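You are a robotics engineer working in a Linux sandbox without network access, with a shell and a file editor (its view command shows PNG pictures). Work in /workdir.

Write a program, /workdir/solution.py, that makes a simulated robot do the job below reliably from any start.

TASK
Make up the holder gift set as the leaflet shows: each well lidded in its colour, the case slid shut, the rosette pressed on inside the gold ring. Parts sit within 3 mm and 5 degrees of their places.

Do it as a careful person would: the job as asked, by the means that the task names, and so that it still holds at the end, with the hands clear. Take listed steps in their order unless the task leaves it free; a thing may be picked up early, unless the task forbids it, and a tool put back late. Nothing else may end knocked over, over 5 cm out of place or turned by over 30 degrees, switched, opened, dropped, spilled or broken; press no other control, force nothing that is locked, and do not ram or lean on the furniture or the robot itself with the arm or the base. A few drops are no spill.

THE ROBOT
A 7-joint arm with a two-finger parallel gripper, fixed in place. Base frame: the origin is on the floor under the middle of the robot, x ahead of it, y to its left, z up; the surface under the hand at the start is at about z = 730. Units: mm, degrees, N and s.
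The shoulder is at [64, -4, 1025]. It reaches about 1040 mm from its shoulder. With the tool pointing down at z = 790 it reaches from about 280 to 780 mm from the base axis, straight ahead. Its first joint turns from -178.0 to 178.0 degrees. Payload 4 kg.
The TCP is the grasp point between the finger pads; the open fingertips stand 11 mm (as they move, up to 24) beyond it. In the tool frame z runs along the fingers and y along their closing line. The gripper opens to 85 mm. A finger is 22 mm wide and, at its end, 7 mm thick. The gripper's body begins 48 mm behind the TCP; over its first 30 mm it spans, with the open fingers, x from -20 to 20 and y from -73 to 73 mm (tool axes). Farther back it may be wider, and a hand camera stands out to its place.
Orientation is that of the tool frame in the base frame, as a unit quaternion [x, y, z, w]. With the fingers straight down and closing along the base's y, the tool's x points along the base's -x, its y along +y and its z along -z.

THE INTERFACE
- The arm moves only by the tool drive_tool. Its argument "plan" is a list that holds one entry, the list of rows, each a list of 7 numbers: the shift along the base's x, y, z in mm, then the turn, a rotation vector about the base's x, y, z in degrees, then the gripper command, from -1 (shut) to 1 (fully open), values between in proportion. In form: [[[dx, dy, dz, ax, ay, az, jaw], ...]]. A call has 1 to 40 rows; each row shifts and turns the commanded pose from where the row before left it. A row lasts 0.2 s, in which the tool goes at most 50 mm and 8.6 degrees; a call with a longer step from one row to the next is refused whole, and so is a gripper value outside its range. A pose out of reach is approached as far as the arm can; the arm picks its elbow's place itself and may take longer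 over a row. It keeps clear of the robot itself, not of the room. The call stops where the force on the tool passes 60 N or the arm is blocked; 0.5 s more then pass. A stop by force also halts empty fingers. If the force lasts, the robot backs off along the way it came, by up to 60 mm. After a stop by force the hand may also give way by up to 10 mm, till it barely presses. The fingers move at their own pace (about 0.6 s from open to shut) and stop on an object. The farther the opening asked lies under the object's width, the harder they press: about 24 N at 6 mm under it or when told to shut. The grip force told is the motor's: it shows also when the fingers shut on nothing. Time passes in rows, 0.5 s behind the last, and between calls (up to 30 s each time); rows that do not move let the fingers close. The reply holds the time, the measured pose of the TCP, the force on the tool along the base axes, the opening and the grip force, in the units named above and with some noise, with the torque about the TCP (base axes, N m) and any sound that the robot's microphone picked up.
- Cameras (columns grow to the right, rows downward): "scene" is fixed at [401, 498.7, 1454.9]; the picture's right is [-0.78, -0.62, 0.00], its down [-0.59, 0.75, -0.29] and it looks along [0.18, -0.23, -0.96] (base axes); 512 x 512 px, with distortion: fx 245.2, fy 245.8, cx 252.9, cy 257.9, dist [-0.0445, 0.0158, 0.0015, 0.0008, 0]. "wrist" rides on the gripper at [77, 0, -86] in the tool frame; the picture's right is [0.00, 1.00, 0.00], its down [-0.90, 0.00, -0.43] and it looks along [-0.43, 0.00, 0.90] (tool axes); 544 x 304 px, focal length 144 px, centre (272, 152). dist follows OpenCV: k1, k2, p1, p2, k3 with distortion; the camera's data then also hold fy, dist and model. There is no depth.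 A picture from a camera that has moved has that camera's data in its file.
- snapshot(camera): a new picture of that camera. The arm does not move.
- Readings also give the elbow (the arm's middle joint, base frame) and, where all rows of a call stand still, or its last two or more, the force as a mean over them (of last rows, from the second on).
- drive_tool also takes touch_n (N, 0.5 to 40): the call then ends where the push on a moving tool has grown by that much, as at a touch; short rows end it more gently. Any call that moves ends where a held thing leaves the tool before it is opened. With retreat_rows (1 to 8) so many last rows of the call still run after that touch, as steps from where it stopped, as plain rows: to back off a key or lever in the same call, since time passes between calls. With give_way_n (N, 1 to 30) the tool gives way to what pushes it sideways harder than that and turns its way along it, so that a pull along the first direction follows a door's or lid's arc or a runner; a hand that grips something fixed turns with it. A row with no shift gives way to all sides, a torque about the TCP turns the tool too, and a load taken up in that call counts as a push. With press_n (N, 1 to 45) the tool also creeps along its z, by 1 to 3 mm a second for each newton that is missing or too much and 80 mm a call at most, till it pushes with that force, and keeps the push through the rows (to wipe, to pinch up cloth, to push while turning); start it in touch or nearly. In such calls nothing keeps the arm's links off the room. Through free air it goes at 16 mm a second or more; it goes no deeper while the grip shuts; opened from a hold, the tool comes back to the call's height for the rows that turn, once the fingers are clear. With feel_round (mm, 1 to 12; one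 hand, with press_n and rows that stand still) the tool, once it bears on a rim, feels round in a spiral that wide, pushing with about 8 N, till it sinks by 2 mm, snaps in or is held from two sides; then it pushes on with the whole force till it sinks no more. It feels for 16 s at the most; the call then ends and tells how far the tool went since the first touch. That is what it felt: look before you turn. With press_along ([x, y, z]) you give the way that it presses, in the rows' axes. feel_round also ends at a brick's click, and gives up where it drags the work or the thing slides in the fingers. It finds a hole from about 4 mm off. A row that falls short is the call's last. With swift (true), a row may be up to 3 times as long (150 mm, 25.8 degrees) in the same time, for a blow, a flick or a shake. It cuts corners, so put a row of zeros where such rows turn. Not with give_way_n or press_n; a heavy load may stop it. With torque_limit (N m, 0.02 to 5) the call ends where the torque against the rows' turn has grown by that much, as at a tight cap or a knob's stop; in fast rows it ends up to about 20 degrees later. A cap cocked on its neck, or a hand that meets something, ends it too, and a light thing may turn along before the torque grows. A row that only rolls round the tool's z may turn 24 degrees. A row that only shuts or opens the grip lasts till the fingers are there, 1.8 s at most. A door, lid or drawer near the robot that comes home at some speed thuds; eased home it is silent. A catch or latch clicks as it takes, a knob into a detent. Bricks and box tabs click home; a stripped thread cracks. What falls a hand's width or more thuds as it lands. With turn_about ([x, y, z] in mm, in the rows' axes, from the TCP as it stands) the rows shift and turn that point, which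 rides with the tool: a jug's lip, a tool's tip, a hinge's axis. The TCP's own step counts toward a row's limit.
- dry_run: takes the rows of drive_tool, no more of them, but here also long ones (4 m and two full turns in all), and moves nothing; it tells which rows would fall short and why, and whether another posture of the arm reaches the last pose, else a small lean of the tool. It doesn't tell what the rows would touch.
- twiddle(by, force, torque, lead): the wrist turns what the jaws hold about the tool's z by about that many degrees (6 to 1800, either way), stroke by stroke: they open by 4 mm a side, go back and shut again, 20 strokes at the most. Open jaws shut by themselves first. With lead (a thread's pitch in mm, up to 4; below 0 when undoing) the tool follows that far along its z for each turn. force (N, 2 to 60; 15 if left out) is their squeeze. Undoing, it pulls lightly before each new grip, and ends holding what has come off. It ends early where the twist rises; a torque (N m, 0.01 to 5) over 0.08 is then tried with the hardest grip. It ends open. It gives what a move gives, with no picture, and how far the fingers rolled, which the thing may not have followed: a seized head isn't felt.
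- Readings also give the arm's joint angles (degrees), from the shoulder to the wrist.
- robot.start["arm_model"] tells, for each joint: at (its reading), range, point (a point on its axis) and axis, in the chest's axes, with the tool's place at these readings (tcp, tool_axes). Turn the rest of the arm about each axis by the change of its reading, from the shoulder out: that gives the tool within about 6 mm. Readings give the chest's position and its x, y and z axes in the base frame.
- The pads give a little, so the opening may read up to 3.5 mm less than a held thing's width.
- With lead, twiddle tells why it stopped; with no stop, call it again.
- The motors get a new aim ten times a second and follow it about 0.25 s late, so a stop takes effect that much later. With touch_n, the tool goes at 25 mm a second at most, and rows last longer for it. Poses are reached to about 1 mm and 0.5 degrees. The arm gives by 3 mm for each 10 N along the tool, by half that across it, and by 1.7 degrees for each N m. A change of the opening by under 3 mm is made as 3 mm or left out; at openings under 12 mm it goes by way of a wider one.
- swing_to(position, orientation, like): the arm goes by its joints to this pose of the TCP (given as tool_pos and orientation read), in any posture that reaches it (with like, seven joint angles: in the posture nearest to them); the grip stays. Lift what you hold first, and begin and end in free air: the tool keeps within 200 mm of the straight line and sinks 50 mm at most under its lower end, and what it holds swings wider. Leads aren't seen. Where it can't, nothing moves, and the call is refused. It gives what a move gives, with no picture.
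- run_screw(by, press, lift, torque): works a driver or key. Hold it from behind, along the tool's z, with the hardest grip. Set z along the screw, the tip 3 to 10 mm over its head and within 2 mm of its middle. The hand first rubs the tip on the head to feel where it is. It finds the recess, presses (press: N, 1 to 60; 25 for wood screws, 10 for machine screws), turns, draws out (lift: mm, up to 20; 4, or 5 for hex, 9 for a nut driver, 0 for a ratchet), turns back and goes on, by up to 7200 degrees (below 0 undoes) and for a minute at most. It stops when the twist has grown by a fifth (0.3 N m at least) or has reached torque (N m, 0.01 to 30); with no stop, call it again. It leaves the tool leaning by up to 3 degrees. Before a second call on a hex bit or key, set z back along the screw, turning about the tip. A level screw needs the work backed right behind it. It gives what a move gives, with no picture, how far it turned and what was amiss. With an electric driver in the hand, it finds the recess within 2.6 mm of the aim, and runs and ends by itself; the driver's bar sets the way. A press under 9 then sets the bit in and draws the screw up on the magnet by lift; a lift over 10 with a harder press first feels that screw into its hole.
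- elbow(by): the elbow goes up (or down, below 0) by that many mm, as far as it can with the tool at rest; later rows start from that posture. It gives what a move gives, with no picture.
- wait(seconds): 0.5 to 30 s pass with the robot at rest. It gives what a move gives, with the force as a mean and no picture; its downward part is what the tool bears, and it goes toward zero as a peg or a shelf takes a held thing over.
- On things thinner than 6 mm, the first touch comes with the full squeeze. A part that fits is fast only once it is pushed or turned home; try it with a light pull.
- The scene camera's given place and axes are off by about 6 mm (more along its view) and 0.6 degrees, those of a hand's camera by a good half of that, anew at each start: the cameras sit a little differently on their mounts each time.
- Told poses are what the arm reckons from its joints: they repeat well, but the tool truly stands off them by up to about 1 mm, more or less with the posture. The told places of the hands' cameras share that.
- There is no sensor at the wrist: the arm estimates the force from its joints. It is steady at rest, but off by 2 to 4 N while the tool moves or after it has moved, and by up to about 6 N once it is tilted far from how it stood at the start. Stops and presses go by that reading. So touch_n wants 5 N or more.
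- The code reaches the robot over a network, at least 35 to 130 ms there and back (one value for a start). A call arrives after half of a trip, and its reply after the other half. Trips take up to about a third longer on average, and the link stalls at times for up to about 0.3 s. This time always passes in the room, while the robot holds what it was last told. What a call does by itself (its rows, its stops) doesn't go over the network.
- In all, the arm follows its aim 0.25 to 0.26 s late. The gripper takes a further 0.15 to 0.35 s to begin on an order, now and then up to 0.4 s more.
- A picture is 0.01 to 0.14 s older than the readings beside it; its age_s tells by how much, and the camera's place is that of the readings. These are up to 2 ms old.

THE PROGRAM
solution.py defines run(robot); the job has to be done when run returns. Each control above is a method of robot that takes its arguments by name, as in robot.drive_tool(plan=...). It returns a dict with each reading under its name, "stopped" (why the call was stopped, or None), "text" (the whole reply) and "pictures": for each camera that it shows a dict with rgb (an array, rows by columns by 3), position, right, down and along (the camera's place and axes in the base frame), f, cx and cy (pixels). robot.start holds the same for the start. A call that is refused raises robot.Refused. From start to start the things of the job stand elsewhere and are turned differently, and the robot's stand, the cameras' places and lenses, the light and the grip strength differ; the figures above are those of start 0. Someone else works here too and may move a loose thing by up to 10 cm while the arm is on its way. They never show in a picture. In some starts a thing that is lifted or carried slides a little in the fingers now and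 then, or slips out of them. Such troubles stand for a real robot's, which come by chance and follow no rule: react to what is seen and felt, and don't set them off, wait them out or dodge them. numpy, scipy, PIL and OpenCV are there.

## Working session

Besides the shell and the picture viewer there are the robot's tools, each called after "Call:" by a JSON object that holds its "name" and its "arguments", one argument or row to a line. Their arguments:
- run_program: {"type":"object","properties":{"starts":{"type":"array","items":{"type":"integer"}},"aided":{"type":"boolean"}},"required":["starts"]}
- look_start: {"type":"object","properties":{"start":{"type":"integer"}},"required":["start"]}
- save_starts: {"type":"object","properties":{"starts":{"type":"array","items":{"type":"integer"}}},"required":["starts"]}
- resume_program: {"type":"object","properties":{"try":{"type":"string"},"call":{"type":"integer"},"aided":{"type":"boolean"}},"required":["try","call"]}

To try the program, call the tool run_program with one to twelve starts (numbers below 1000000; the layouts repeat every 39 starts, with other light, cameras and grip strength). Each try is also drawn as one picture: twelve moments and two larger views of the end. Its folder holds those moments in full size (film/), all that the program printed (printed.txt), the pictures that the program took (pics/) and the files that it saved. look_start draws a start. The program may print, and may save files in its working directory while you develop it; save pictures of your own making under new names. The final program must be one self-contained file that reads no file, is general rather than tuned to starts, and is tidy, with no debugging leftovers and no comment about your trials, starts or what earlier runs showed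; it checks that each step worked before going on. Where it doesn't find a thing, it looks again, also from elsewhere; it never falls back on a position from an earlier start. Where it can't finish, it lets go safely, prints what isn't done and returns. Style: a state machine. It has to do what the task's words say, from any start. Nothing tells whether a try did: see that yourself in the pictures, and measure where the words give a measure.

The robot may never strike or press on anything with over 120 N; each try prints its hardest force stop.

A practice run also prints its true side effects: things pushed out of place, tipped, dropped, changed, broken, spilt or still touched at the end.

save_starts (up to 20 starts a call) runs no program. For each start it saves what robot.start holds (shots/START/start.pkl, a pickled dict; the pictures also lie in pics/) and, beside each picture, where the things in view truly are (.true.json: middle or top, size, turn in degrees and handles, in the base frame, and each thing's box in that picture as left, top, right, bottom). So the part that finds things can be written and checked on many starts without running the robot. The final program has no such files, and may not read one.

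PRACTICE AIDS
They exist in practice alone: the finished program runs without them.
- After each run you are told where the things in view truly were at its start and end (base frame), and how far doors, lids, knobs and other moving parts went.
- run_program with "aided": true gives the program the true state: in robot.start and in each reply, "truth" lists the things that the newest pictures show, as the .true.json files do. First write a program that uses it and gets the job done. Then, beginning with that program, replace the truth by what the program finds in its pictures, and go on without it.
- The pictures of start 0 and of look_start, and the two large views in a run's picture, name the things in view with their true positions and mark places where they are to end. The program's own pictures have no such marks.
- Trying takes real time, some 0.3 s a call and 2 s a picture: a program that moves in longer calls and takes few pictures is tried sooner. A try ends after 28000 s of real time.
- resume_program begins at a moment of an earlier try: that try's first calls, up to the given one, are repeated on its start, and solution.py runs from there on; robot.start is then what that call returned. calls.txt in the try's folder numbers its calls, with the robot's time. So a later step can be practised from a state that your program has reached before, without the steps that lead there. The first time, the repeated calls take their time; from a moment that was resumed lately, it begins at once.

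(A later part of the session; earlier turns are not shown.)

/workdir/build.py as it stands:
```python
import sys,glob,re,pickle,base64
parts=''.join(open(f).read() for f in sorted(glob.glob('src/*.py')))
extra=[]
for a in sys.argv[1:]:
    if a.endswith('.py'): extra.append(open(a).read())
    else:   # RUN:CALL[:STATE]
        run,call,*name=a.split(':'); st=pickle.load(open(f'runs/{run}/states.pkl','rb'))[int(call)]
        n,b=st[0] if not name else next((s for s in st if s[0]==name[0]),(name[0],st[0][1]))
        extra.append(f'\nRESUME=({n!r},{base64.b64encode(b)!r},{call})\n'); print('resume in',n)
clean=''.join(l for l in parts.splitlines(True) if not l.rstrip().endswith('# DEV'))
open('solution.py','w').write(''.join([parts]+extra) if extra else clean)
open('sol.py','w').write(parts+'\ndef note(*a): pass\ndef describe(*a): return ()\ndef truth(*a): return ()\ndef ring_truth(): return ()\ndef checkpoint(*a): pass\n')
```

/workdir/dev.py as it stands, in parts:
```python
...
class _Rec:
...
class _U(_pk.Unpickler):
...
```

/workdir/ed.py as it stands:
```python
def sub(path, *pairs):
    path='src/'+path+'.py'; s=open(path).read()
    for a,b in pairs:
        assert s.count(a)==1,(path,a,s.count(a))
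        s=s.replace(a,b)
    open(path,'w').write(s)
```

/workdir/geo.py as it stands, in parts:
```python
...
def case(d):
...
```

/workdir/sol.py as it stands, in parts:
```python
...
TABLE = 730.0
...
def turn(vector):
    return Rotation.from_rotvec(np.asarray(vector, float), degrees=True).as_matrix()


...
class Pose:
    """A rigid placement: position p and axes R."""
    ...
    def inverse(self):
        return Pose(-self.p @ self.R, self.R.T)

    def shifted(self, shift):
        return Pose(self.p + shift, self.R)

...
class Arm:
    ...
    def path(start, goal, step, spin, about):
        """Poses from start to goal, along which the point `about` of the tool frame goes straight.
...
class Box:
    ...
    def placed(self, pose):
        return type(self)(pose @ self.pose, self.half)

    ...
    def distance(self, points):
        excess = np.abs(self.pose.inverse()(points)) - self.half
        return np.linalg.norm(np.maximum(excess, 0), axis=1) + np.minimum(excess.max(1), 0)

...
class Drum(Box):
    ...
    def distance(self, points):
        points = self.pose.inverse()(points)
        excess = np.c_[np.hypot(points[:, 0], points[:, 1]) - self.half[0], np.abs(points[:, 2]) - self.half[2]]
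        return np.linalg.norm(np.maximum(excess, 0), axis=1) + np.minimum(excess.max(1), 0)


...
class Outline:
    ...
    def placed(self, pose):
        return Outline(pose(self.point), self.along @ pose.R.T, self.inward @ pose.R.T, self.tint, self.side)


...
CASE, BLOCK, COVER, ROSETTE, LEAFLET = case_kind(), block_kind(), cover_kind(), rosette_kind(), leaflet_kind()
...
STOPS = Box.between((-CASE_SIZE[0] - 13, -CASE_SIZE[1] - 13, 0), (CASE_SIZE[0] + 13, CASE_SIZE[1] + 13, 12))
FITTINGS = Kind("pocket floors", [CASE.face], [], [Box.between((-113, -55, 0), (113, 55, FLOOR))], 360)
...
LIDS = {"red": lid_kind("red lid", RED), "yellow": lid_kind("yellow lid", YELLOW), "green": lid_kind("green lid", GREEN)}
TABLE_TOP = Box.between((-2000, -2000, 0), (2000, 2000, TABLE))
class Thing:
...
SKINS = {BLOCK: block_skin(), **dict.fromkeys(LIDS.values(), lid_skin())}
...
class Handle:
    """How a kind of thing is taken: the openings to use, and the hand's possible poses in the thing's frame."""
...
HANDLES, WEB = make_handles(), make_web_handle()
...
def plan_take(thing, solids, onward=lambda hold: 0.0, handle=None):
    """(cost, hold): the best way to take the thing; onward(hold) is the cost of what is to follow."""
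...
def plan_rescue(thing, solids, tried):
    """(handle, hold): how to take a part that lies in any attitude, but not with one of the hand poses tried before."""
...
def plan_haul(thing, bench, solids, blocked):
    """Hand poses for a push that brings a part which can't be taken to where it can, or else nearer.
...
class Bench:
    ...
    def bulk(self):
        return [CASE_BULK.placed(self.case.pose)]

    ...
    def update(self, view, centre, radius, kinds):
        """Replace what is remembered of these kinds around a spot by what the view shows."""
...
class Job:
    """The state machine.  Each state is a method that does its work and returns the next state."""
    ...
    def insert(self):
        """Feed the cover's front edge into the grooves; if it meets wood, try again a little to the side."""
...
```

```bash
cd /workdir && python3 - <<'E'
from ed import sub
sub('g_plan',('''web = Handle(11, 35, 30)''','''web = Handle(9.5, 35, 30)'''))
E
sed -n '/    def find_stray/,/    def draw_cover/p' src/h_job.py; grep -n "ATTITUDES\|^def \|^class \|^[A-Z_]* =" src/f_strays.py | cut -c1-200; python3 build.py dev.py
```

```text
    def find_stray(self, spot):
        """Look from all sides for a part of the kind in hand that lies near the spot, but not plainly on the table."""
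        bench, kind = self.bench, self.step.kind
        self.arm.set_jaws(FULL_OPENING)
        views = [self.look_at(spot + bench.frame.R @ (x, y, 0), 235, pitch)
                 for x, y, pitch in ((0, -120, 35), (-100, 0, 10), (0, 80, 0), (100, 0, 10), (0, 0, 15))]
        bench.update(views[-1], spot, 230, self.wanted())
        known = [bench.case, Thing(FITTINGS, bench.case.pose), Thing(FELT_INSERT, bench.case.pose), *bench.leaflets, *bench.loose]
        self.target = find_fallen(views, kind, spot, bench, known + [step.result for step in self.steps if step.result])
        note("  stray", kind.name, self.target.score, bench.frame.inverse()(self.target.pose.p), self.target.pose.tilt, *truth(self.target))  # DEV
        return self.target.score > 0.05

    def examine(self):
        """Unless every part of the kind is known to stand ready, look closely where the last mishap was."""
        kind = self.step.kind
        ready = sum(thing.kind is kind for thing in self.bench.loose)
        needed = sum(step.kind is kind and not step.result for step in self.steps)
        return self.rescue if ready < needed and self.find_stray(self.mishaps[-1]) else self.choose

    def rescue(self):
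        """Take a fallen part however it can be got at."""
        self.step.attempt()
        plan = plan_rescue(self.target, self.solids() + [TABLE_TOP] + Thing(FELT_INSERT, self.bench.case.pose).solids, self.tried)
        if plan is None:
            raise GiveUp(f"a fallen {self.step.kind.name} lies where the fingers can't get at it")
        self.handle, self.hold = plan
        hand = self.target.pose @ self.hold
        note("  rescue", self.handle.width, "slope", 180 - hand.tilt, self.bench.frame.R.T @ hand.R[:, 2] * 10, "roll", roll_of(hand), self.hold.p)  # DEV
        self.arm.set_jaws(self.handle.gape)
        self.travel(within_reach(hand @ Pose(Z * -70)), HIGH_TRAVEL)
        if self.take(60):
            self.tried = []
            return self.lay
        self.tried.append(hand)
        self.mishaps.append(self.target.pose.p)
        return self.examine

    def uncock(self):
        """A lid that hangs askew in a well may be wedged there, and would lift the block: turn it upright first."""
        lid, disc = self.target.pose, Z * PLUG
        wells = [self.place_of(step)(disc) for step in self.steps if step.kind in LIDS.values()]
        if self.step.kind is not BLOCK and 12 < lid.tilt < 55 and min(np.linalg.norm(lid(disc) - well) for well in wells) < 9:
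            axis = np.cross(lid.R[:, 2], Z)
            hand = Pose(lid(disc), turn(axis / np.linalg.norm(axis) * lid.tilt) @ lid.R) @ Pose(-disc) @ self.hold
            if crowding(hand, self.handle.width, self.bench.solids()) + strain(hand) < np.inf:
                self.arm.move(hand, spin=2, about=self.hold.inverse()(disc), touch_n=15)
                note("  uncocked", turn_of(self.arm.pose.R @ hand.R.T), self.arm.force)  # DEV

    def lay(self):
        """Lay the part on the open table, turned as far toward upright as the wrist allows."""
        arm = self.arm
        hand = plan_laying(self.target, self.hold, self.handle, self.bench, self.solids())
        if hand is None:
            raise GiveUp(f"there is no room to lay a fallen {self.step.kind.name} down")
        self.uncock()
        note("  lay", self.bench.frame.inverse()(hand.p), "slope", 180 - hand.tilt, "tilt", (hand @ self.hold.inverse()).tilt)  # DEV
        arm.shift(Z * 25, 5, touch_n=20)
        self.travel(within_reach(hand.shifted(Z * 12)), HIGH_TRAVEL)
        self.lower(14)
        self.laden = False
        arm.grip(self.handle.release)
        self.go(within_reach(arm.aim @ Pose(Z * -35)), step=7)
        self.mishaps.append(hand.p)
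        arm.set_jaws(FULL_OPENING)
        self.bench.update(self.look_at(hand.p, 260), hand.p, 200, self.wanted())
        note("  lies", *truth(Thing(self.step.kind, hand)))  # DEV
        return self.examine

    # ---- states: the cover

    def draw_cover(self):
8:class Skin:
26:def block_skin():
38:def lid_skin():
47:SKINS = {BLOCK: block_skin(), **dict.fromkeys(LIDS.values(), lid_skin())}
48:QUARTER_TURNS = Rotation.create_group("O").as_matrix()
49:WOODEN = (BLOCK, COVER, ROSETTE, FITTINGS, *LIDS.values())
51:PAINTS = {LIDS["red"]: (-3, 15, 0.35, 2, (FELT_INSERT,)), LIDS["yellow"]: (47, 13, 0.55, 2, (ROSETTE,)),
55:class Evidence:
101:def wells_show(views, pose, blockers):
113:def find_fallen(views, kind, centre, bench, known):
```

```bash
cd /workdir && nproc && cat > fz.py <<'E'
import sys,pickle,zlib,io,time,multiprocessing as mp
sys.path.insert(0,'/workdir')
import sol; from sol import *
class R: start=None; Refused=Exception
def load(run,call):
    L=pickle.load(open(f'runs/{run}/log.pkl','rb')); st=pickle.load(open(f'runs/{run}/states.pkl','rb'))
    r=R(); r.start=L[0][2]; sol.REC=sol._Rec(r)
    k=min(c for c in st if c>=call and any(n=='choose' for n,_ in st[c])); blob=[b for n,b in st[k] if n=='choose'][0]
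    job=Job(sol.REC); job.__dict__.update(sol._U(io.BytesIO(zlib.decompress(blob))).load()); return job
RUNS=['098_start6016','098_start6017','091_start4038']
def one(a):
    seed,what=a; rng=np.random.default_rng(seed); job=JOBS[seed%len(JOBS)]; b=job.bench; case=b.case.pose
    kind=BLOCK if 'block' in what else LIDS['red']
    Rm={'block up':np.eye(3),'block down':turn(X*180),'block side':turn(X*90),'block end':turn(Y*90),'lid up':np.eye(3),'lid knob':turn(X*131),'lid edge':turn(X*100)}[what]
    hull=SKINS[kind].hull+SKINS[kind].middle
    others=[s for t in b.loose if t.kind is not kind for s in t.solids]+b.case.solids+[s for t in b.leaflets for s in t.solids]
    for _ in range(3000):
        yaw=rng.choice([rng.uniform(0,360),90*rng.integers(4)+rng.normal(0,8)])
        P=case@Pose((rng.uniform(-190,190),rng.uniform(-130,110),0),turn(Z*yaw)@Rm); P=P.shifted(Z*(TABLE-P(hull)[:,2].min()))
        pts=P(SKINS[kind].point+SKINS[kind].middle)
        d=b.bulk[0].distance(pts).min()
        if 0<d<25 and min(s.distance(pts).min() for s in others)>0 and min(s.distance(pts).min() for s in Thing(FITTINGS,case).solids)>0: break
    t=Thing(kind,P); solids=[STOPS.placed(case)]+others
    if what.endswith('up'):
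        r='take' if plan_take(t,solids)[1] else 'web' if kind is BLOCK and plan_take(t,solids,handle=WEB)[1] else 'haul' if plan_haul(t,b,solids,[]) else 'NONE'
    else:
        r='rescue' if plan_rescue(t,solids+[TABLE_TOP],[]) else 'haul?' if plan_haul(t,b,solids,[]) else 'NONE'
    return what,r,case.inverse()(P.p).round()[:2].tolist(),round(yaw%180),round(d)
JOBS=[load(r,17) for r in RUNS]
if __name__=='__main__':
    from collections import Counter
    with mp.Pool() as p:
        for what in sys.argv[2:]:
            out=p.map(one,[(s,what) for s in range(int(sys.argv[1]))])
            print(what,Counter(o[1] for o in out),[o[2:] for o in out if o[1] in('NONE','haul?')][:12],flush=True)
E
grep -n "^FITTINGS\|^FELT_INSERT\|^TABLE_TOP\|^STOPS\|^CASE_BULK" -A2 src/d_shapes.py | cut -c1-220; OMP_NUM_THREADS=1 timeout 560 python3 fz.py 60 'block up' 'lid up' 'block down' 'block side' 'block end' 'lid knob' 'lid edge'
```

```text
2
199:STOPS = Box.between((-CASE_SIZE[0] - 13, -CASE_SIZE[1] - 13, 0), (CASE_SIZE[0] + 13, CASE_SIZE[1] + 13, 12))
200:FITTINGS = Kind("pocket floors", [CASE.face], [], [Box.between((-113, -55, 0), (113, 55, FLOOR))], 360)
201:FELT_INSERT = Kind("felt", [CASE.face], [], [Box.between((x - 11, -55, 0), (x + 11, 55, FELT)) for x in (-105, -35, 35, 105)] +
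202-                   [Box.between((-113, y - 4, 0), (113, y + 4, FELT)) for y in (-51.5, 51.5)], 360)
203:CASE_BULK = Box.between((-CASE_SIZE[0], -CASE_SIZE[1], 0), CASE_SIZE)
204-LIDS = {"red": lid_kind("red lid", RED), "yellow": lid_kind("yellow lid", YELLOW), "green": lid_kind("green lid", GREEN)}
205:TABLE_TOP = Box.between((-2000, -2000, 0), (2000, 2000, TABLE))
206-
207-Traceback (most recent call last):
  File "/workdir/fz.py", line 29, in <module>
    JOBS=[load(r,17) for r in RUNS]
          ~~~~^^^^^^
  File "/workdir/fz.py", line 7, in load
    r=R(); r.start=L[0][2]; sol.REC=sol._Rec(r)
                                    ^^^^^^^^
AttributeError: module 'sol' has no attribute '_Rec'
```

```bash
cd /workdir && cp solution.py devsol.py && sed -i 's/^import sol; from sol import \*/import devsol as sol; from devsol import */' fz.py && OMP_NUM_THREADS=1 timeout 570 python3 fz.py 60 'block up' 'lid up' 'block down' 'block side' 'block end' 'lid knob' 'lid edge'
```

```text
block up Counter({'take': 44, 'web': 16}) []
lid up Counter({'take': 53, 'NONE': 7}) [([17.0, 94.0], 8, 8), ([99.0, 91.0], 172, 5), ([-50.0, 90.0], 107, 3), ([-111.0, 87.0], 90, 1), ([-67.0, 93.0], 71, 7), ([-77.0, 94.0], 144, 8), ([83.0, 94.0], 20, 8)]
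block down Counter({'rescue': 47, 'NONE': 12, 'haul?': 1}) [([17.0, 94.0], 8, 1), ([110.0, 106.0], 145, 4), ([46.0, 107.0], 176, 17), ([135.0, 105.0], 170, 19), ([99.0, 91.0], 172, 1), ([-9.0, -101.0], 5, 9), ([-147.0, 27.0], 90, 2), ([-33.0, -98.0], 4, 7), ([-89.0, -99.0], 179, 11), ([8.0, 101.0], 3, 12), ([51.0, 94.0], 175, 2), ([149.0, 57.0], 93, 5)]
block side Counter({'rescue': 56, 'NONE': 4}) [([164.0, 43.0], 85, 6), ([-89.0, -99.0], 179, 1), ([8.0, 101.0], 3, 2), ([-71.0, -107.0], 176, 5)]
block end Counter({'rescue': 60}) []
lid knob Counter({'rescue': 51, 'NONE': 9}) [([-149.0, -15.0], 141, 4), ([-28.0, 100.0], 97, 14), ([-18.0, 91.0], 59, 3), ([-111.0, 87.0], 90, 1), ([-67.0, 93.0], 71, 10), ([49.0, 77.0], 174, 0), ([46.0, 94.0], 146, 7), ([72.0, 84.0], 135, 3), ([10.0, 92.0], 51, 4)]
lid edge Counter({'rescue': 57, 'NONE': 3}) [([3.0, 82.0], 14, 11), ([46.0, 94.0], 146, 5), ([83.0, 94.0], 20, 3)]
```

Call:
{"name": "run_program", "arguments": {
  "starts": [7026,7031,7041,7051,7053,7055],
  "aided": true
}}

```text
start 7026: the program ran to its end; ended at 564 s after 316 calls; force stops 0; side effects: none; picture: runs/103_start7026/film.png
truly, at the start (base frame, mm): waxed holder block middle [438.0, 533.0, 746.0], turned -131.0 degrees; waxed holder block middle [362.0, 454.0, 746.0], turned 135.0 degrees; waxed holder block middle [421.0, 388.0, 746.0], turned 46.0 degrees; knobbed lid middle [384.0, 305.0, 743.0], turned -138.0 degrees; knobbed lid middle [444.0, 279.0, 743.0], turned -43.0 degrees; knobbed lid middle [488.0, 229.0, 743.0], turned -49.0 degrees; knobbed lid middle [498.0, 355.0, 743.0], turned -54.0 degrees; knobbed lid middle [563.0, 304.0, 743.0], turned -51.0 degrees; knobbed lid middle [589.0, 232.0, 743.0],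 turned -40.0 degrees; sliding fretwork lid middle [730.0, 108.0, 752.0], turned -13.0 degrees; stick-on rosette middle [296.0, 374.0, 740.0], turned -124.0 degrees; wooden collar middle [171.0, 625.0, 754.0], turned -49.0 degrees; narrow ribbon reel middle [130.0, 666.0, 763.0], turned 130.0 degrees; narrow ribbon reel middle [89.0, 707.0, 763.0], turned 130.0 degrees; narrow ribbon reel middle [48.0, 748.0, 763.0], turned 130.0 degrees
truly, at the end (base frame, mm): waxed holder block middle [544.0, 477.0, 752.0], turned 45.0 degrees; waxed holder block middle [645.0, 378.0, 752.0], turned 44.0 degrees; knobbed lid middle [560.0, 492.0, 775.0], turned -145.0 degrees; knobbed lid middle [530.0, 462.0, 775.0], turned -31.0 degrees; knobbed lid middle [661.0, 393.0, 775.0], turned -52.0 degrees; knobbed lid middle [629.0, 363.0, 775.0], turned -40.0 degrees; sliding fretwork lid middle [599.0, 424.0, 802.0], turned -45.0 degrees; stick-on rosette middle [596.0, 427.0, 806.0], turned -127.0 degrees; presentation case middle [595.0, 427.0, 766.0], turned -45.0 degrees; leaflet middle [705.0, 609.0, 863.0], turned -44.0 degrees

start 7031: the program ran to its end; ended at 564 s after 299 calls; force stops 0; side effects: none; picture: runs/103_start7031/film.png
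truly, at the start (base frame, mm): waxed holder block middle [287.0, 379.0, 746.0], turned 173.0 degrees; waxed holder block middle [482.0, 472.0, 746.0], turned 141.0 degrees; waxed holder block middle [426.0, 184.0, 746.0], turned 48.0 degrees; knobbed lid middle [354.0, 288.0, 743.0], turned 61.0 degrees; knobbed lid middle [615.0, 55.0, 743.0], turned -82.0 degrees; knobbed lid middle [568.0, 0.0, 743.0], turned -146.0 degrees; knobbed lid middle [546.0, 186.0, 743.0], turned -43.0 degrees; knobbed lid middle [511.0, 105.0, 743.0], turned -30.0 degrees; knobbed lid middle [479.0, 369.0, 743.0], turned 69.0 degrees; sliding fretwork lid middle [807.0, -57.0, 747.0], turned -12.0 degrees; stick-on rosette middle [418.0, 429.0, 740.0], turned 100.0 degrees; presentation case middle [631.0, 250.0, 766.0], turned -45.0 degrees
truly, at the end (base frame, mm): waxed holder block middle [680.0, 200.0, 752.0], turned -135.0 degrees; waxed holder block middle [581.0, 299.0, 752.0], turned 45.0 degrees; knobbed lid middle [597.0, 313.0, 775.0], turned 45.0 degrees; knobbed lid middle [696.0, 215.0, 775.0], turned -131.0 degrees; knobbed lid middle [566.0, 283.0, 775.0], turned -43.0 degrees; knobbed lid middle [666.0, 185.0, 775.0], turned 40.0 degrees; sliding fretwork lid middle [635.0, 247.0, 802.0], turned -45.0 degrees; stick-on rosette middle [630.0, 251.0, 806.0], turned 94.0 degrees; presentation case middle [631.0, 250.0, 766.0], turned -45.0 degrees; leaflet middle [797.0, 432.0, 863.0], turned -39.0 degrees

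start 7041: the program ran to its end; ended at 521 s after 292 calls; force stops 0; side effects: none; picture: runs/103_start7041/film.png
truly, at the start (base frame, mm): waxed holder block middle [202.0, 366.0, 746.0], turned 115.0 degrees; waxed holder block middle [280.0, 281.0, 746.0], turned 72.0 degrees; waxed holder block middle [399.0, 204.0, 746.0], turned 51.0 degrees; knobbed lid middle [389.0, 83.0, 743.0], turned 112.0 degrees; knobbed lid middle [667.0, 99.0, 743.0], turned 12.0 degrees; knobbed lid middle [500.0, 0.0, 743.0], turned -53.0 degrees; knobbed lid middle [422.0, 387.0, 743.0], turned -120.0 degrees; knobbed lid middle [498.0, 128.0, 743.0], turned 116.0 degrees; knobbed lid middle [549.0, 77.0, 743.0], turned -39.0 degrees; sliding fretwork lid middle [700.0, -155.0, 751.0], turned -35.0 degrees; stick-on rosette middle [348.0, 419.0, 740.0], turned 14.0 degrees; presentation case middle [561.0, 250.0, 766.0], turned -45.0 degrees
truly, at the end (base frame, mm): waxed holder block middle [609.0, 200.0, 752.0], turned 45.0 degrees; waxed holder block middle [510.0, 299.0, 752.0], turned 45.0 degrees; knobbed lid middle [525.0, 313.0, 775.0], turned 129.0 degrees; knobbed lid middle [495.0, 282.0, 775.0], turned 26.0 degrees; knobbed lid middle [624.0, 215.0, 775.0], turned 116.0 degrees; knobbed lid middle [594.0, 185.0, 775.0], turned -24.0 degrees; sliding fretwork lid middle [563.0, 247.0, 802.0], turned -45.0 degrees; stick-on rosette middle [559.0, 251.0, 806.0], turned -179.0 degrees; presentation case middle [560.0, 250.0, 766.0], turned -45.0 degrees; leaflet middle [727.0, 436.0, 863.0], turned -53.0 degrees

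start 7051: the program ran to its end; ended at 554 s after 313 calls; force stops 0; side effects: none; picture: runs/103_start7051/film.png
truly, at the start (base frame, mm): waxed holder block middle [265.0, 508.0, 746.0], turned -147.0 degrees; waxed holder block middle [382.0, 389.0, 746.0], turned -118.0 degrees; waxed holder block middle [441.0, 252.0, 746.0], turned -49.0 degrees; knobbed lid middle [794.0, 246.0, 743.0], turned -79.0 degrees; knobbed lid middle [499.0, 171.0, 743.0], turned -41.0 degrees; knobbed lid middle [538.0, 110.0, 743.0], turned -153.0 degrees; knobbed lid middle [307.0, 327.0, 743.0], turned 69.0 degrees; knobbed lid middle [576.0, 198.0, 743.0], turned -98.0 degrees; knobbed lid middle [622.0, 128.0, 743.0], turned -14.0 degrees; sliding fretwork lid middle [727.0, 39.0, 748.0], turned 26.0 degrees; stick-on rosette middle [457.0, 592.0, 740.0], turned -167.0 degrees; presentation case middle [596.0, 356.0, 766.0], turned -45.0 degrees
truly, at the end (base frame, mm): waxed holder block middle [545.0, 405.0, 752.0], turned -135.0 degrees; waxed holder block middle [645.0, 308.0, 752.0], turned 45.0 degrees; knobbed lid middle [629.0, 293.0, 775.0], turned -64.0 degrees; knobbed lid middle [660.0, 323.0, 775.0], turned -139.0 degrees; knobbed lid middle [530.0, 390.0, 775.0], turned 64.0 degrees; knobbed lid middle [559.0, 420.0, 775.0], turned 15.0 degrees; sliding fretwork lid middle [598.0, 353.0, 802.0], turned -45.0 degrees; stick-on rosette middle [595.0, 356.0, 806.0], turned 4.0 degrees; presentation case middle [595.0, 356.0, 766.0], turned -45.0 degrees; leaflet middle [776.0, 544.0, 863.0], turned -41.0 degrees

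start 7053: the program ran to its end; ended at 553 s after 303 calls; force stops 0; side effects: none; picture: runs/103_start7053/film.png
truly, at the start (base frame, mm): waxed holder block middle [274.0, 266.0, 746.0], turned -139.0 degrees; waxed holder block middle [321.0, 473.0, 746.0], turned 33.0 degrees; waxed holder block middle [408.0, 162.0, 746.0], turned 47.0 degrees; knobbed lid middle [422.0, 49.0, 743.0], turned 139.0 degrees; knobbed lid middle [618.0, 22.0, 743.0], turned -51.0 degrees; knobbed lid middle [527.0, -4.0, 743.0], turned -39.0 degrees; knobbed lid middle [503.0, 149.0, 743.0], turned 17.0 degrees; knobbed lid middle [395.0, 343.0, 743.0], turned -146.0 degrees; knobbed lid middle [526.0, 79.0, 743.0], turned 41.0 degrees; sliding fretwork lid middle [713.0, -131.0, 752.0], turned -31.0 degrees; stick-on rosette middle [512.0, 394.0, 740.0], turned -111.0 degrees; presentation case middle [596.0, 214.0, 766.0], turned -45.0 degrees
truly, at the end (base frame, mm): waxed holder block middle [546.0, 264.0, 752.0], turned -135.0 degrees; waxed holder block middle [646.0, 165.0, 752.0], turned 45.0 degrees; waxed holder block middle [596.0, 214.0, 752.0], turned 45.0 degrees; knobbed lid middle [631.0, 149.0, 775.0], turned 154.0 degrees; knobbed lid middle [661.0, 180.0, 775.0], turned -24.0 degrees; knobbed lid middle [531.0, 248.0, 774.0], turned 33.0 degrees; knobbed lid middle [562.0, 278.0, 775.0], turned 56.0 degrees; sliding fretwork lid middle [599.0, 212.0, 802.0], turned -45.0 degrees; stick-on rosette middle [596.0, 215.0, 806.0], turned -94.0 degrees; presentation case middle [595.0, 215.0, 766.0], turned -45.0 degrees; leaflet middle [732.0, 438.0, 863.0], turned -57.0 degrees

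start 7055: the program ran to its end; ended at 523 s after 289 calls; force stops 0; side effects: none; picture: runs/103_start7055/film.png
truly, at the start (base frame, mm): waxed holder block middle [291.0, 400.0, 746.0], turned 18.0 degrees; waxed holder block middle [507.0, 386.0, 746.0], turned 49.0 degrees; waxed holder block middle [428.0, 247.0, 746.0], turned -136.0 degrees; knobbed lid middle [468.0, 182.0, 743.0], turned -22.0 degrees; knobbed lid middle [542.0, 120.0, 743.0], turned -25.0 degrees; knobbed lid middle [595.0, 38.0, 743.0], turned -30.0 degrees; knobbed lid middle [555.0, 230.0, 743.0], turned -124.0 degrees; knobbed lid middle [629.0, 169.0, 743.0], turned -44.0 degrees; knobbed lid middle [643.0, 99.0, 743.0], turned -51.0 degrees; sliding fretwork lid middle [818.0, -34.0, 751.0], turned -5.0 degrees; stick-on rosette middle [531.0, 535.0, 740.0], turned -35.0 degrees; wooden collar middle [242.0, 484.0, 754.0], turned -49.0 degrees; narrow ribbon reel middle [201.0, 525.0, 763.0], turned 130.0 degrees; narrow ribbon reel middle [160.0, 566.0, 763.0], turned 130.0 degrees; narrow ribbon reel middle [119.0, 607.0, 763.0], turned 130.0 degrees
truly, at the end (base frame, mm): waxed holder block middle [617.0, 334.0, 752.0], turned 45.0 degrees; waxed holder block middle [715.0, 235.0, 752.0], turned -136.0 degrees; knobbed lid middle [700.0, 220.0, 775.0], turned -23.0 degrees; knobbed lid middle [601.0, 319.0, 775.0], turned -124.0 degrees; knobbed lid middle [730.0, 250.0, 775.0], turned -44.0 degrees; knobbed lid middle [632.0, 349.0, 774.0], turned -34.0 degrees; sliding fretwork lid middle [669.0, 283.0, 802.0], turned -45.0 degrees; stick-on rosette middle [667.0, 285.0, 806.0], turned -47.0 degrees; presentation case middle [666.0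, 285.0, 766.0], turned -45.0 degrees; leaflet middle [804.0, 494.0, 863.0], turned -38.0 degrees
```

```bash
cd /workdir && for d in runs/103*; do echo "# $d"; awk '/== review/{f=1} /== slide/{f=0} f' $d/notes.txt | grep -E "cost|grip|held|rest at|haul|STOP|LOST|entered|pushed" | cut -c1-130 | head -14; done; python3 sm.py 103 | grep -E "^#|END"
```

```text
# runs/103_start7026
[218] case slid shut cost 484.21 tip 17.96 lean 14.77 roll 70.26
[222]   grip 14.80 30.70 [-0.1 -1.3  3. ]
[224]   held cover 0.92 2 [-0.3  1.   1. ] [-13.9   2.5   0.7] 11.90 ERR [-0.7  0.4  0.5] yaw -0.4 tilt 11
[224]   rest at [  50. -170.    4.] 0.00
[226]   held cover 0.99 2 [ 0.1  0.1 -0.3] [-0.3  0.1 -0. ] 11.90 ERR [-0.6  1.  -0.3] yaw -0.0 tilt 0
[231] case slid shut cost 35.95 tip 25.00 lean 0.00 roll 27.09
[235]   grip 11.90 30.60 [-0.3 -1.   1.6]
[237]   held cover 0.98 2 [-0.6  0.4 -0.3] [-0.1 -0.1  0.1] 11.90 ERR [-0.7  1.3 -0.5] yaw -0.2 tilt 0
[239]   held cover 0.96 2 [-0.1 -0.1  0.1] [-0.  -0.   0.1] 11.90 ERR [-0.4  0.1 -0.1] yaw -0.2 tilt 0
[241]   held cover 0.89 2 [-0. -0.  0.] [-0.  0.  0.] 11.90 ERR [-0.6  0.6 -0.1] yaw -0.3 tilt 0
[243]   held cover 0.90 2 [ 0.   0.  -0.1] [-0.  0.  0.] 11.90 ERR [-0.5 -0.   0.2] yaw -0.3 tilt 0
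[244]   entered True [ 0.  -1.  -0.3]
# runs/103_start7031
[196] case slid shut cost 528.73 tip 30.00 lean 30.00 roll 82.02
[200]   grip 15.70 43.60 [-0.3 -0.1  2.6]
[202]   held cover 0.49 7 [ 0.5 -0.8  3.7] [-28.1  -2.3  -1.2] 11.90 ERR [ 1.7 -0.7 -2.3] yaw 0.8 tilt 27
[202]   rest at [  50. -170.    4.] 0.00
[204]   held cover 0.81 2 [-0.3  0.6  0.2] [0.7 3.  0.3] 11.90 ERR [-0.  -0.2  0.7] yaw 0.0 tilt 3
[209] case slid shut cost 50.98 tip 40.00 lean 0.00 roll 48.20
[213]   grip 11.90 44.30 [-1.9  0.6  0.9]
[215]   held cover 0.93 2 [-0.2  0.3  0.2] [-0.   0.1  0.1] 11.90 ERR [-0.3 -0.4 -0.7] yaw -0.1 tilt 0
[217]   held cover 0.90 2 [ 0.2  0.  -0.3] [-0.1  0.  -0.1] 11.90 ERR [0.1 0.1 0.2] yaw 0.1 tilt 1
[219]   held cover 0.75 3 [-0.1  0.   0.2] [ 0.1  0.2 -0. ] 11.90 ERR [-0.2 -0.6  0.1] yaw 0.2 tilt 0
[220]   entered True [-0.4 -0.7  1. ]
# runs/103_start7041
[196] case slid shut cost 471.34 tip 15.00 lean 15.00 roll 71.44
[200]   grip 14.00 34.40 [1.4 1.  4. ]
[202]   held cover 0.93 2 [0.9 1.3 2.4] [-13.8  -0.2  -0.1] 11.90 ERR [ 0.9 -0.2  0.1] yaw 0.4 tilt 9
[202]   rest at [300.  40.   4.] -90.00
[205]   held cover 0.96 2 [ 0.1 -0.1 -0.5] [-0.5  0.2 -0. ] 11.90 ERR [ 0.6 -0.4 -0.3] yaw -0.1 tilt 0
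[210] case slid shut cost 30.85 tip 20.00 lean 0.00 roll -45.49
[214]   grip 11.90 34.20 [-0.9  0.9  1.8]
[216]   held cover 0.98 2 [-1.1  0.4  0.4] [ 0.  -0.1 -0. ] 11.90 ERR [ 0.6 -1.2  0.1] yaw -0.0 tilt 0
[218]   held cover 0.94 2 [-0.1 -0.  -0.2] [-0.2  0.2  0. ] 11.90 ERR [-0.  -0.2 -0.2] yaw -0.3 tilt 0
[220]   held cover 0.90 2 [-0.  -0.   0.1] [ 0. -0.  0.] 11.90 ERR [ 0.3 -0.1  0.3] yaw 0.2 tilt 0
[222]   held cover 0.89 2 [ 0.1  0.  -0.1] [-0. -0. -0.] 11.90 ERR [-0.3 -0.5 -0.3] yaw 0.2 tilt 0
[224]   held cover 0.86 2 [-0. -0.  0.] [-0.  -0.1  0.1] 11.90 ERR [ 0.3 -0.1 -0.3] yaw 0.2 tilt 0
[225]   entered True [-1.4  0.2 -0.7]
# runs/103_start7051
[212] case slid shut cost 457.69 tip 11.17 lean -9.96 roll -71.25
[216]   grip 13.60 33.80 [1.2 2.  2.7]
[218]   held cover 0.96 2 [-0.1 -2.3  1.2] [ 8.8 -0.8 -0.1] 12.10 ERR [-0.  -1.  -0.1] yaw -0.1 tilt 9
[218]   rest at [  50. -170.    4.] 0.00
[220]   held cover 0.99 2 [ 0.2 -0.1 -0.5] [0.4 0.1 0. ] 12.10 ERR [-1.1 -0.5  0.3] yaw 0.3 tilt 0
[225] case slid shut cost 34.94 tip 25.00 lean 0.00 roll 34.62
[229]   grip 12.10 33.70 [0.1 0.6 1.3]
[231]   held cover 0.98 2 [0.1 0.  0.2] [ 0.  -0.1  0.1] 12.10 ERR [-0.2 -0.4  0.2] yaw 0.4 tilt 0
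[233]   held cover 0.96 2 [-0.2 -0.1  0.1] [-0.   0.1  0. ] 12.10 ERR [-0.3 -0.6 -0.2] yaw -0.1 tilt 0
[235]   held cover 0.89 2 [ 0.   0.  -0.1] [-0.   0.1 -0. ] 12.10 ERR [-0.6 -0.3  0.5] yaw -0.0 tilt 0
[237]   held cover 0.89 2 [-0.  -0.   0.1] [ 0.  -0.1  0. ] 12.10 ERR [-0.4 -0.5 -0.3] yaw -0.1 tilt 0
[238]   entered True [ 0.2 -0.6 -1.4]
# runs/103_start7053
[196] case slid shut cost 458.84 tip 11.17 lean 9.96 roll 72.84
[200]   grip 13.50 44.80 [-0.2 -1.4  3.9]
[202]   held cover 0.93 2 [-1.   1.8 -0.2] [-9.  -0.2  0.4] 12.00 ERR [ 0.6  1.1 -0.1] yaw -0.6 tilt 9
[202]   rest at [250.  40.   4.] -60.00
[204]   held cover 0.97 2 [-0.   0.1 -0.3] [-0.3  0.2  0. ] 12.00 ERR [1.1 0.5 0.1] yaw -0.0 tilt 1
[209] case slid shut cost 38.88 tip 30.00 lean 0.00 roll -12.56
[213]   grip 12.00 45.10 [1.3 0.7 2.5]
[215]   held cover 0.97 2 [-0.5 -0.3 -0.7] [ 0.  -0.1  0.1] 12.00 ERR [1.1 0.8 0.4] yaw -0.1 tilt 0
[217]   held cover 0.97 2 [-0.2 -0.1  0.2] [-0.1 -0.1  0.1] 12.00 ERR [0.1 1.  0.4] yaw -0.2 tilt 0
[219]   held cover 0.90 2 [ 0.  -0.1 -0.1] [-0. -0. -0.] 12.00 ERR [-0.4  1.2  0.5] yaw -0.3 tilt 0
[221]   held cover 0.87 2 [-0.1 -0.   0. ] [-0.   0.1  0. ] 12.00 ERR [0.  1.5 0.1] yaw -0.3 tilt 0
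[222]   entered True [ 2.3 -1.1 -0.1]
# runs/103_start7055
[197] == haul
[202]   pushed [-1.2  0.7  1.3] [1.4 0.7 1.9]
[211] case slid shut cost 84.70 tip 40.00 lean 0.00 roll 75.84
[215]   grip 11.90 31.90 [-0.1 -1.2  2.1]
[217]   held cover 0.88 2 [-0.2  0.6  1.4] [-0.3 -4.3  0. ] 11.90 ERR [-0.6  0.2 -0.1] yaw -0.5 tilt 4
[219]   held cover 0.90 2 [-0.4 -0.1  0.2] [-0.   0.3  0. ] 11.90 ERR [-1.5  1.1 -0.2] yaw 0.0 tilt 0
[221]   held cover 0.82 2 [-0.   0.1  0.3] [ 0.2 -0.   0. ] 11.90 ERR [-1.   1.  -0.5] yaw 0.1 tilt 0
[223]   held cover 0.81 2 [ 0.1 -0.  -0.1] [-0.1 -0.  -0. ] 11.90 ERR [-1.1  1.2 -0.8] yaw 0.1 tilt 0
[224]   entered True [ 0.6 -1.5  0.4]
# 103_start7026 {'grasp': 11, 'carry': 11, 'hunt': 1, 'review': 1, 'rest': 1, 'herd': 3, 'release': 1} 
    END rosette-ring [0.4 0. ] cover-case [0.3 0.7]
# 103_start7031 {'grasp': 11, 'carry': 11, 'review': 1, 'rest': 1, 'herd': 4, 'release': 1} 
    END rosette-ring [-1.8 -0.7] cover-case [0.3 0.7]
# 103_start7041 {'grasp': 11, 'carry': 11, 'review': 1, 'rest': 1, 'herd': 3, 'release': 1} 
    END rosette-ring [-1.1  0. ] cover-case [-0.4  0. ]
# 103_start7051 {'grasp': 12, 'carry': 12, 'recover': 1, 'examine': 1, 'review': 1, 'rest': 1, 'herd': 3, 'release': 1} 
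    END rosette-ring [0.4 0. ] cover-case [-0.4  0. ]
# 103_start7053 {'grasp': 11, 'carry': 11, 'review': 1, 'rest': 1, 'herd': 5, 'release': 1} 
    END rosette-ring [0.4 0. ] cover-case [0.3 0.7]
# 103_start7055 {'survey': 3, 'hunt': 1, 'review': 1, 'haul': 1, 'herd': 3, 'release': 1} 
    END rosette-ring [1.8 0. ] cover-case [-1.1  0.7]
```

```bash
cd /workdir && python3 build.py && cp solution.py final_v3.py && python3 -c "import ast;ast.parse(open('solution.py').read());print('ok')" && wc solution.py && grep -n -i -E "DEV|truth|open\(|pickle|imwrite|start [0-9]|run [0-9]" solution.py | cut -c1-160 | head -20; ls
```

```text
ok
  2177  13271 106875 solution.py
build.py
c13.py
chk.py
cols.py
dev.py
devsol.py
drop.py
dv.py
ed.py
ends.png
ends.py
exp1.py
exp10.py
exp11.py
exp12.py
exp13.py
exp14.py
exp15.py
exp16.py
exp17.py
exp18.py
exp19.py
exp2.py
exp20.py
exp21.py
exp3.py
exp30.py
exp31.py
exp32.py
exp4.py
exp40.py
exp41.py
exp42.py
exp43.py
exp5.py
exp6.py
exp7.py
exp8.py
exp9.py
final_v1.py
final_v2.py
final_v3.py
fit1.pkl
fit1.py
fit2.pkl
fit2.py
fl.py
fz.py
geo.py
inhand.py
js.py
lay.py
leaf.png
leaf.py
lg.py
lib0.py
m.png
mA.py
mB.py
mont.py
ov.py
pics
pr.py
ring.pkl
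rp.py
rs.py
runs
sd.py
shots
sm.py
sol.py
solution.py
src
src_v1
src_v2
src_v3
src_v4
src_v5
src_v6
start0
t1.py
t10.py
t11.py
t12.py
t13.py
t14.py
t15.py
t16.py
t17.py
t18.py
t19.py
t2.py
t20.py
t21.py
t22.py
t23.py
t24.py
t25.py
t26.py
t27.py
t28.py
t29.py
t3.py
t30.py
t31.py
t4.py
t5.py
t6.py
t7.py
t8.py
t9.py
tmp.png
tr.py
view
vw.py
```

```bash
cd /workdir && sed -n 1,60p solution.py | cut -c1-170; echo ......; grep -n -E "^\s*#|  # " solution.py | cut -c1-170 | head -150
```

```text
"""Make up the holder gift set: blocks into the case, a lid on each well, cover slid shut, rosette on.

The program is a state machine (see Job).  Everything is located with the hand camera, by fitting
edge models of the parts to its pictures.  Units: mm, degrees, N.
"""
import functools
import itertools

import cv2
import numpy as np
from scipy.spatial.transform import Rotation

X, Y, Z = np.eye(3)

# Robot
SHOULDER = np.array([60.0, 0.0, 1025.0])
WRIST_TO_TCP = 309.5
FOLD, REACH = 255.0, 716.0    # how near to the shoulder and how far from it the wrist centre may be
INNER_RADIUS = 330.0          # paths keep this far from the first joint's axis
MAX_ROLL = 150.0              # of the hand from the arm's heading, to stay within the last joint's range
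FLIPPED = 125.0               # of the fifth joint: the wrist has passed its stretched position and turned over
FULL_OPENING = 85.0
TABLE = 730.0

# The set.  The case's x points to its open end; the cover's x points to its lip, from the middle of the gold ring.
CASE_SIZE = (122.0, 65.1, 73.0)           # half length, half width, height
SILL, FELT, FLOOR = 61.6, 12.0, 6.3       # heights of the open end's wall, the insert and the pockets' floor
POCKETS = (-70.1, 0.0, 70.1)
BLOCK_SIZE = (46.0, 22.5, 32.6)
WELL, WELL_RADIUS = 21.5, 19.5            # a well's axis from the block's middle, and its radius
PLUG, DISC, KNOB = 6.5, 9.5, 25.6         # heights on a knobbed lid
COVER_ENDS, PLATE = (-112.5, 121.7), 4.0
LIP = (110.1, 53.7, 15.1)                 # inner face, half length, height
ROSETTE_SIZE = (19.75, 21.0)              # middle to a side of its eight-sided foot, height


# ---------------------------------------------------------------- geometry

def wrap(angle, period=360.0):
    return (angle + period / 2) % period - period / 2


def turn(vector):
    return Rotation.from_rotvec(np.asarray(vector, float), degrees=True).as_matrix()


def turn_of(matrix):
    return Rotation.from_matrix(matrix).as_rotvec(degrees=True)


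def heading(vector):
    return float(np.degrees(np.arctan2(vector[1], vector[0])))


def bearing(point):
    """Direction of a point as seen from the shoulder."""
    return heading(point - SHOULDER)


def gap(a, b):
......
15:# Robot
18:FOLD, REACH = 255.0, 716.0    # how near to the shoulder and how far from it the wrist centre may be
19:INNER_RADIUS = 330.0          # paths keep this far from the first joint's axis
20:MAX_ROLL = 150.0              # of the hand from the arm's heading, to stay within the last joint's range
21:FLIPPED = 125.0               # of the fifth joint: the wrist has passed its stretched position and turned over
25:# The set.  The case's x points to its open end; the cover's x points to its lip, from the middle of the gold ring.
26:CASE_SIZE = (122.0, 65.1, 73.0)           # half length, half width, height
27:SILL, FELT, FLOOR = 61.6, 12.0, 6.3       # heights of the open end's wall, the insert and the pockets' floor
30:WELL, WELL_RADIUS = 21.5, 19.5            # a well's axis from the block's middle, and its radius
31:PLUG, DISC, KNOB = 6.5, 9.5, 25.6         # heights on a knobbed lid
33:LIP = (110.1, 53.7, 15.1)                 # inner face, half length, height
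34:ROSETTE_SIZE = (19.75, 21.0)              # middle to a side of its eight-sided foot, height
37:# ---------------------------------------------------------------- geometry
108:CAMERA = Pose((77.0, 0.0, -87.7), turn(Y * -25.5) @ turn(Z * 90))     # in the tool frame
133:# ---------------------------------------------------------------- arm
241:# ---------------------------------------------------------------- shapes
320:# Colour weights that rise on going into a surface.
366:        self.in_hand = in_hand or self.outline         # the edges that show well under the hand
367:        self.rest = rest                  # height of its origin over what it stands on
458:# ---------------------------------------------------------------- sight
650:# ---------------------------------------------------------------- finding things
786:    wood = (clear & (np.abs(y) < 52) & ((radius < 24) | (radius > 29.5))).astype(np.float32)       # without the gold ring
852:# ---------------------------------------------------------------- finding fallen parts
899:# Hue and its spread, least and most saturation, and what else has that colour.
922:        dim = np.clip(8.5 - 10 * value / cv2.dilate(value, np.ones((31, 31))), 0, 1)       # as an empty well is
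996:# ---------------------------------------------------------------- grips
1028:    # The rosette's flanks slope too much to be pinched.  So the hand leans, with one pad flat on a flank and
1029:    # the other reaching down past the opposite rim, which has to overhang the table's edge.
1046:FORK, FORK_LEAD = 12.0, 30.0       # the opening with which the rosette is pushed, and how far ahead of the TCP it then lies
1047:CAGE, CAGE_PLAY = 48.0, 6.6        # the opening around the rosette on the cover, and the room between it and a pad
1048:INSET = 10.5                       # of the rosette's middle from the table's edge, when it is taken
1138:UPWARD = np.array([hand_axes(0, *tilt)[2] for tilt in TILTS])       # the vertical, in the frame of a hand so tilted
1186:            facing = (spot @ tipped @ hold.inverse()).R[:, 2] @ bench.frame.R[:, 1]       # a later grip comes from its top
1292:# ---------------------------------------------------------------- the table
1367:# ---------------------------------------------------------------- the job
1369:FAR_ROW, NEAR_ROW = ("red", "yellow", "green"), ("yellow", "green", "red")     # from the closed end, as in the leaflet
1371:MAX_TRIES = 20                                # for one step
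1372:DETOUR = 400.0                                # the cost of putting a part down to take it anew
1373:SLIPS = ((0, 0), (4, 0), (0, 9), (0, -9), (4, 9), (4, -9), (8, 0))       # how a part may sag and swing in the fingers
1374:RETRIES = ((0, 0), (-1.4, -0.5), (0.5, 1.4), (1.4, -0.5), (-1.1, 1.1), (0, -1.6), (0, 0))      # where to feel for a pocket or well
1376:SHUT = flat(0, 0, SILL + 0.5 + PLATE)         # the cover, in the case's frame
1377:MOUTH = SHUT @ Pose((243.0, 0.0, 2.4))        # the cover in front of the grooves, which flare there
1378:FERRY = TABLE + 95.0                          # the height at which the cover is carried
1379:PUSH_FORCE, PRESS_FORCE = 15.0, 18.0          # on the rosette
1421:        self.handle = self.hold = None          # how the part is held, and the hand's pose in its frame
1423:        self.mishaps = []             # where parts have fallen or been laid down askew
1424:        self.tried = []               # hand poses with which a fallen part could not be taken
1426:        self.blocked = []             # directions in which a part could not be hauled
1427:        self.pushed_from = None       # where the rosette lay before the last push on the table
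1444:    # ---- moving and looking
1530:    # ---- what is known
1555:        if kind is ROSETTE:       # tipped about its middle, so that its far rim meets the cover before the lower fingertip does
1557:        if self.step is self.steps[0]:       # tipped, so that the fingers clear the end wall
1600:    # ---- states: getting to know the table
1682:    # ---- states: taking a part
1799:    # ---- states: blocks and lids
1854:    # ---- states: fallen blocks and lids
1919:    # ---- states: the cover
2007:    # ---- states: the rosette
2022:            self.target.pose = bench.edge @ flat(along, inset + 2, 0)       # the outer pad is to touch first
```

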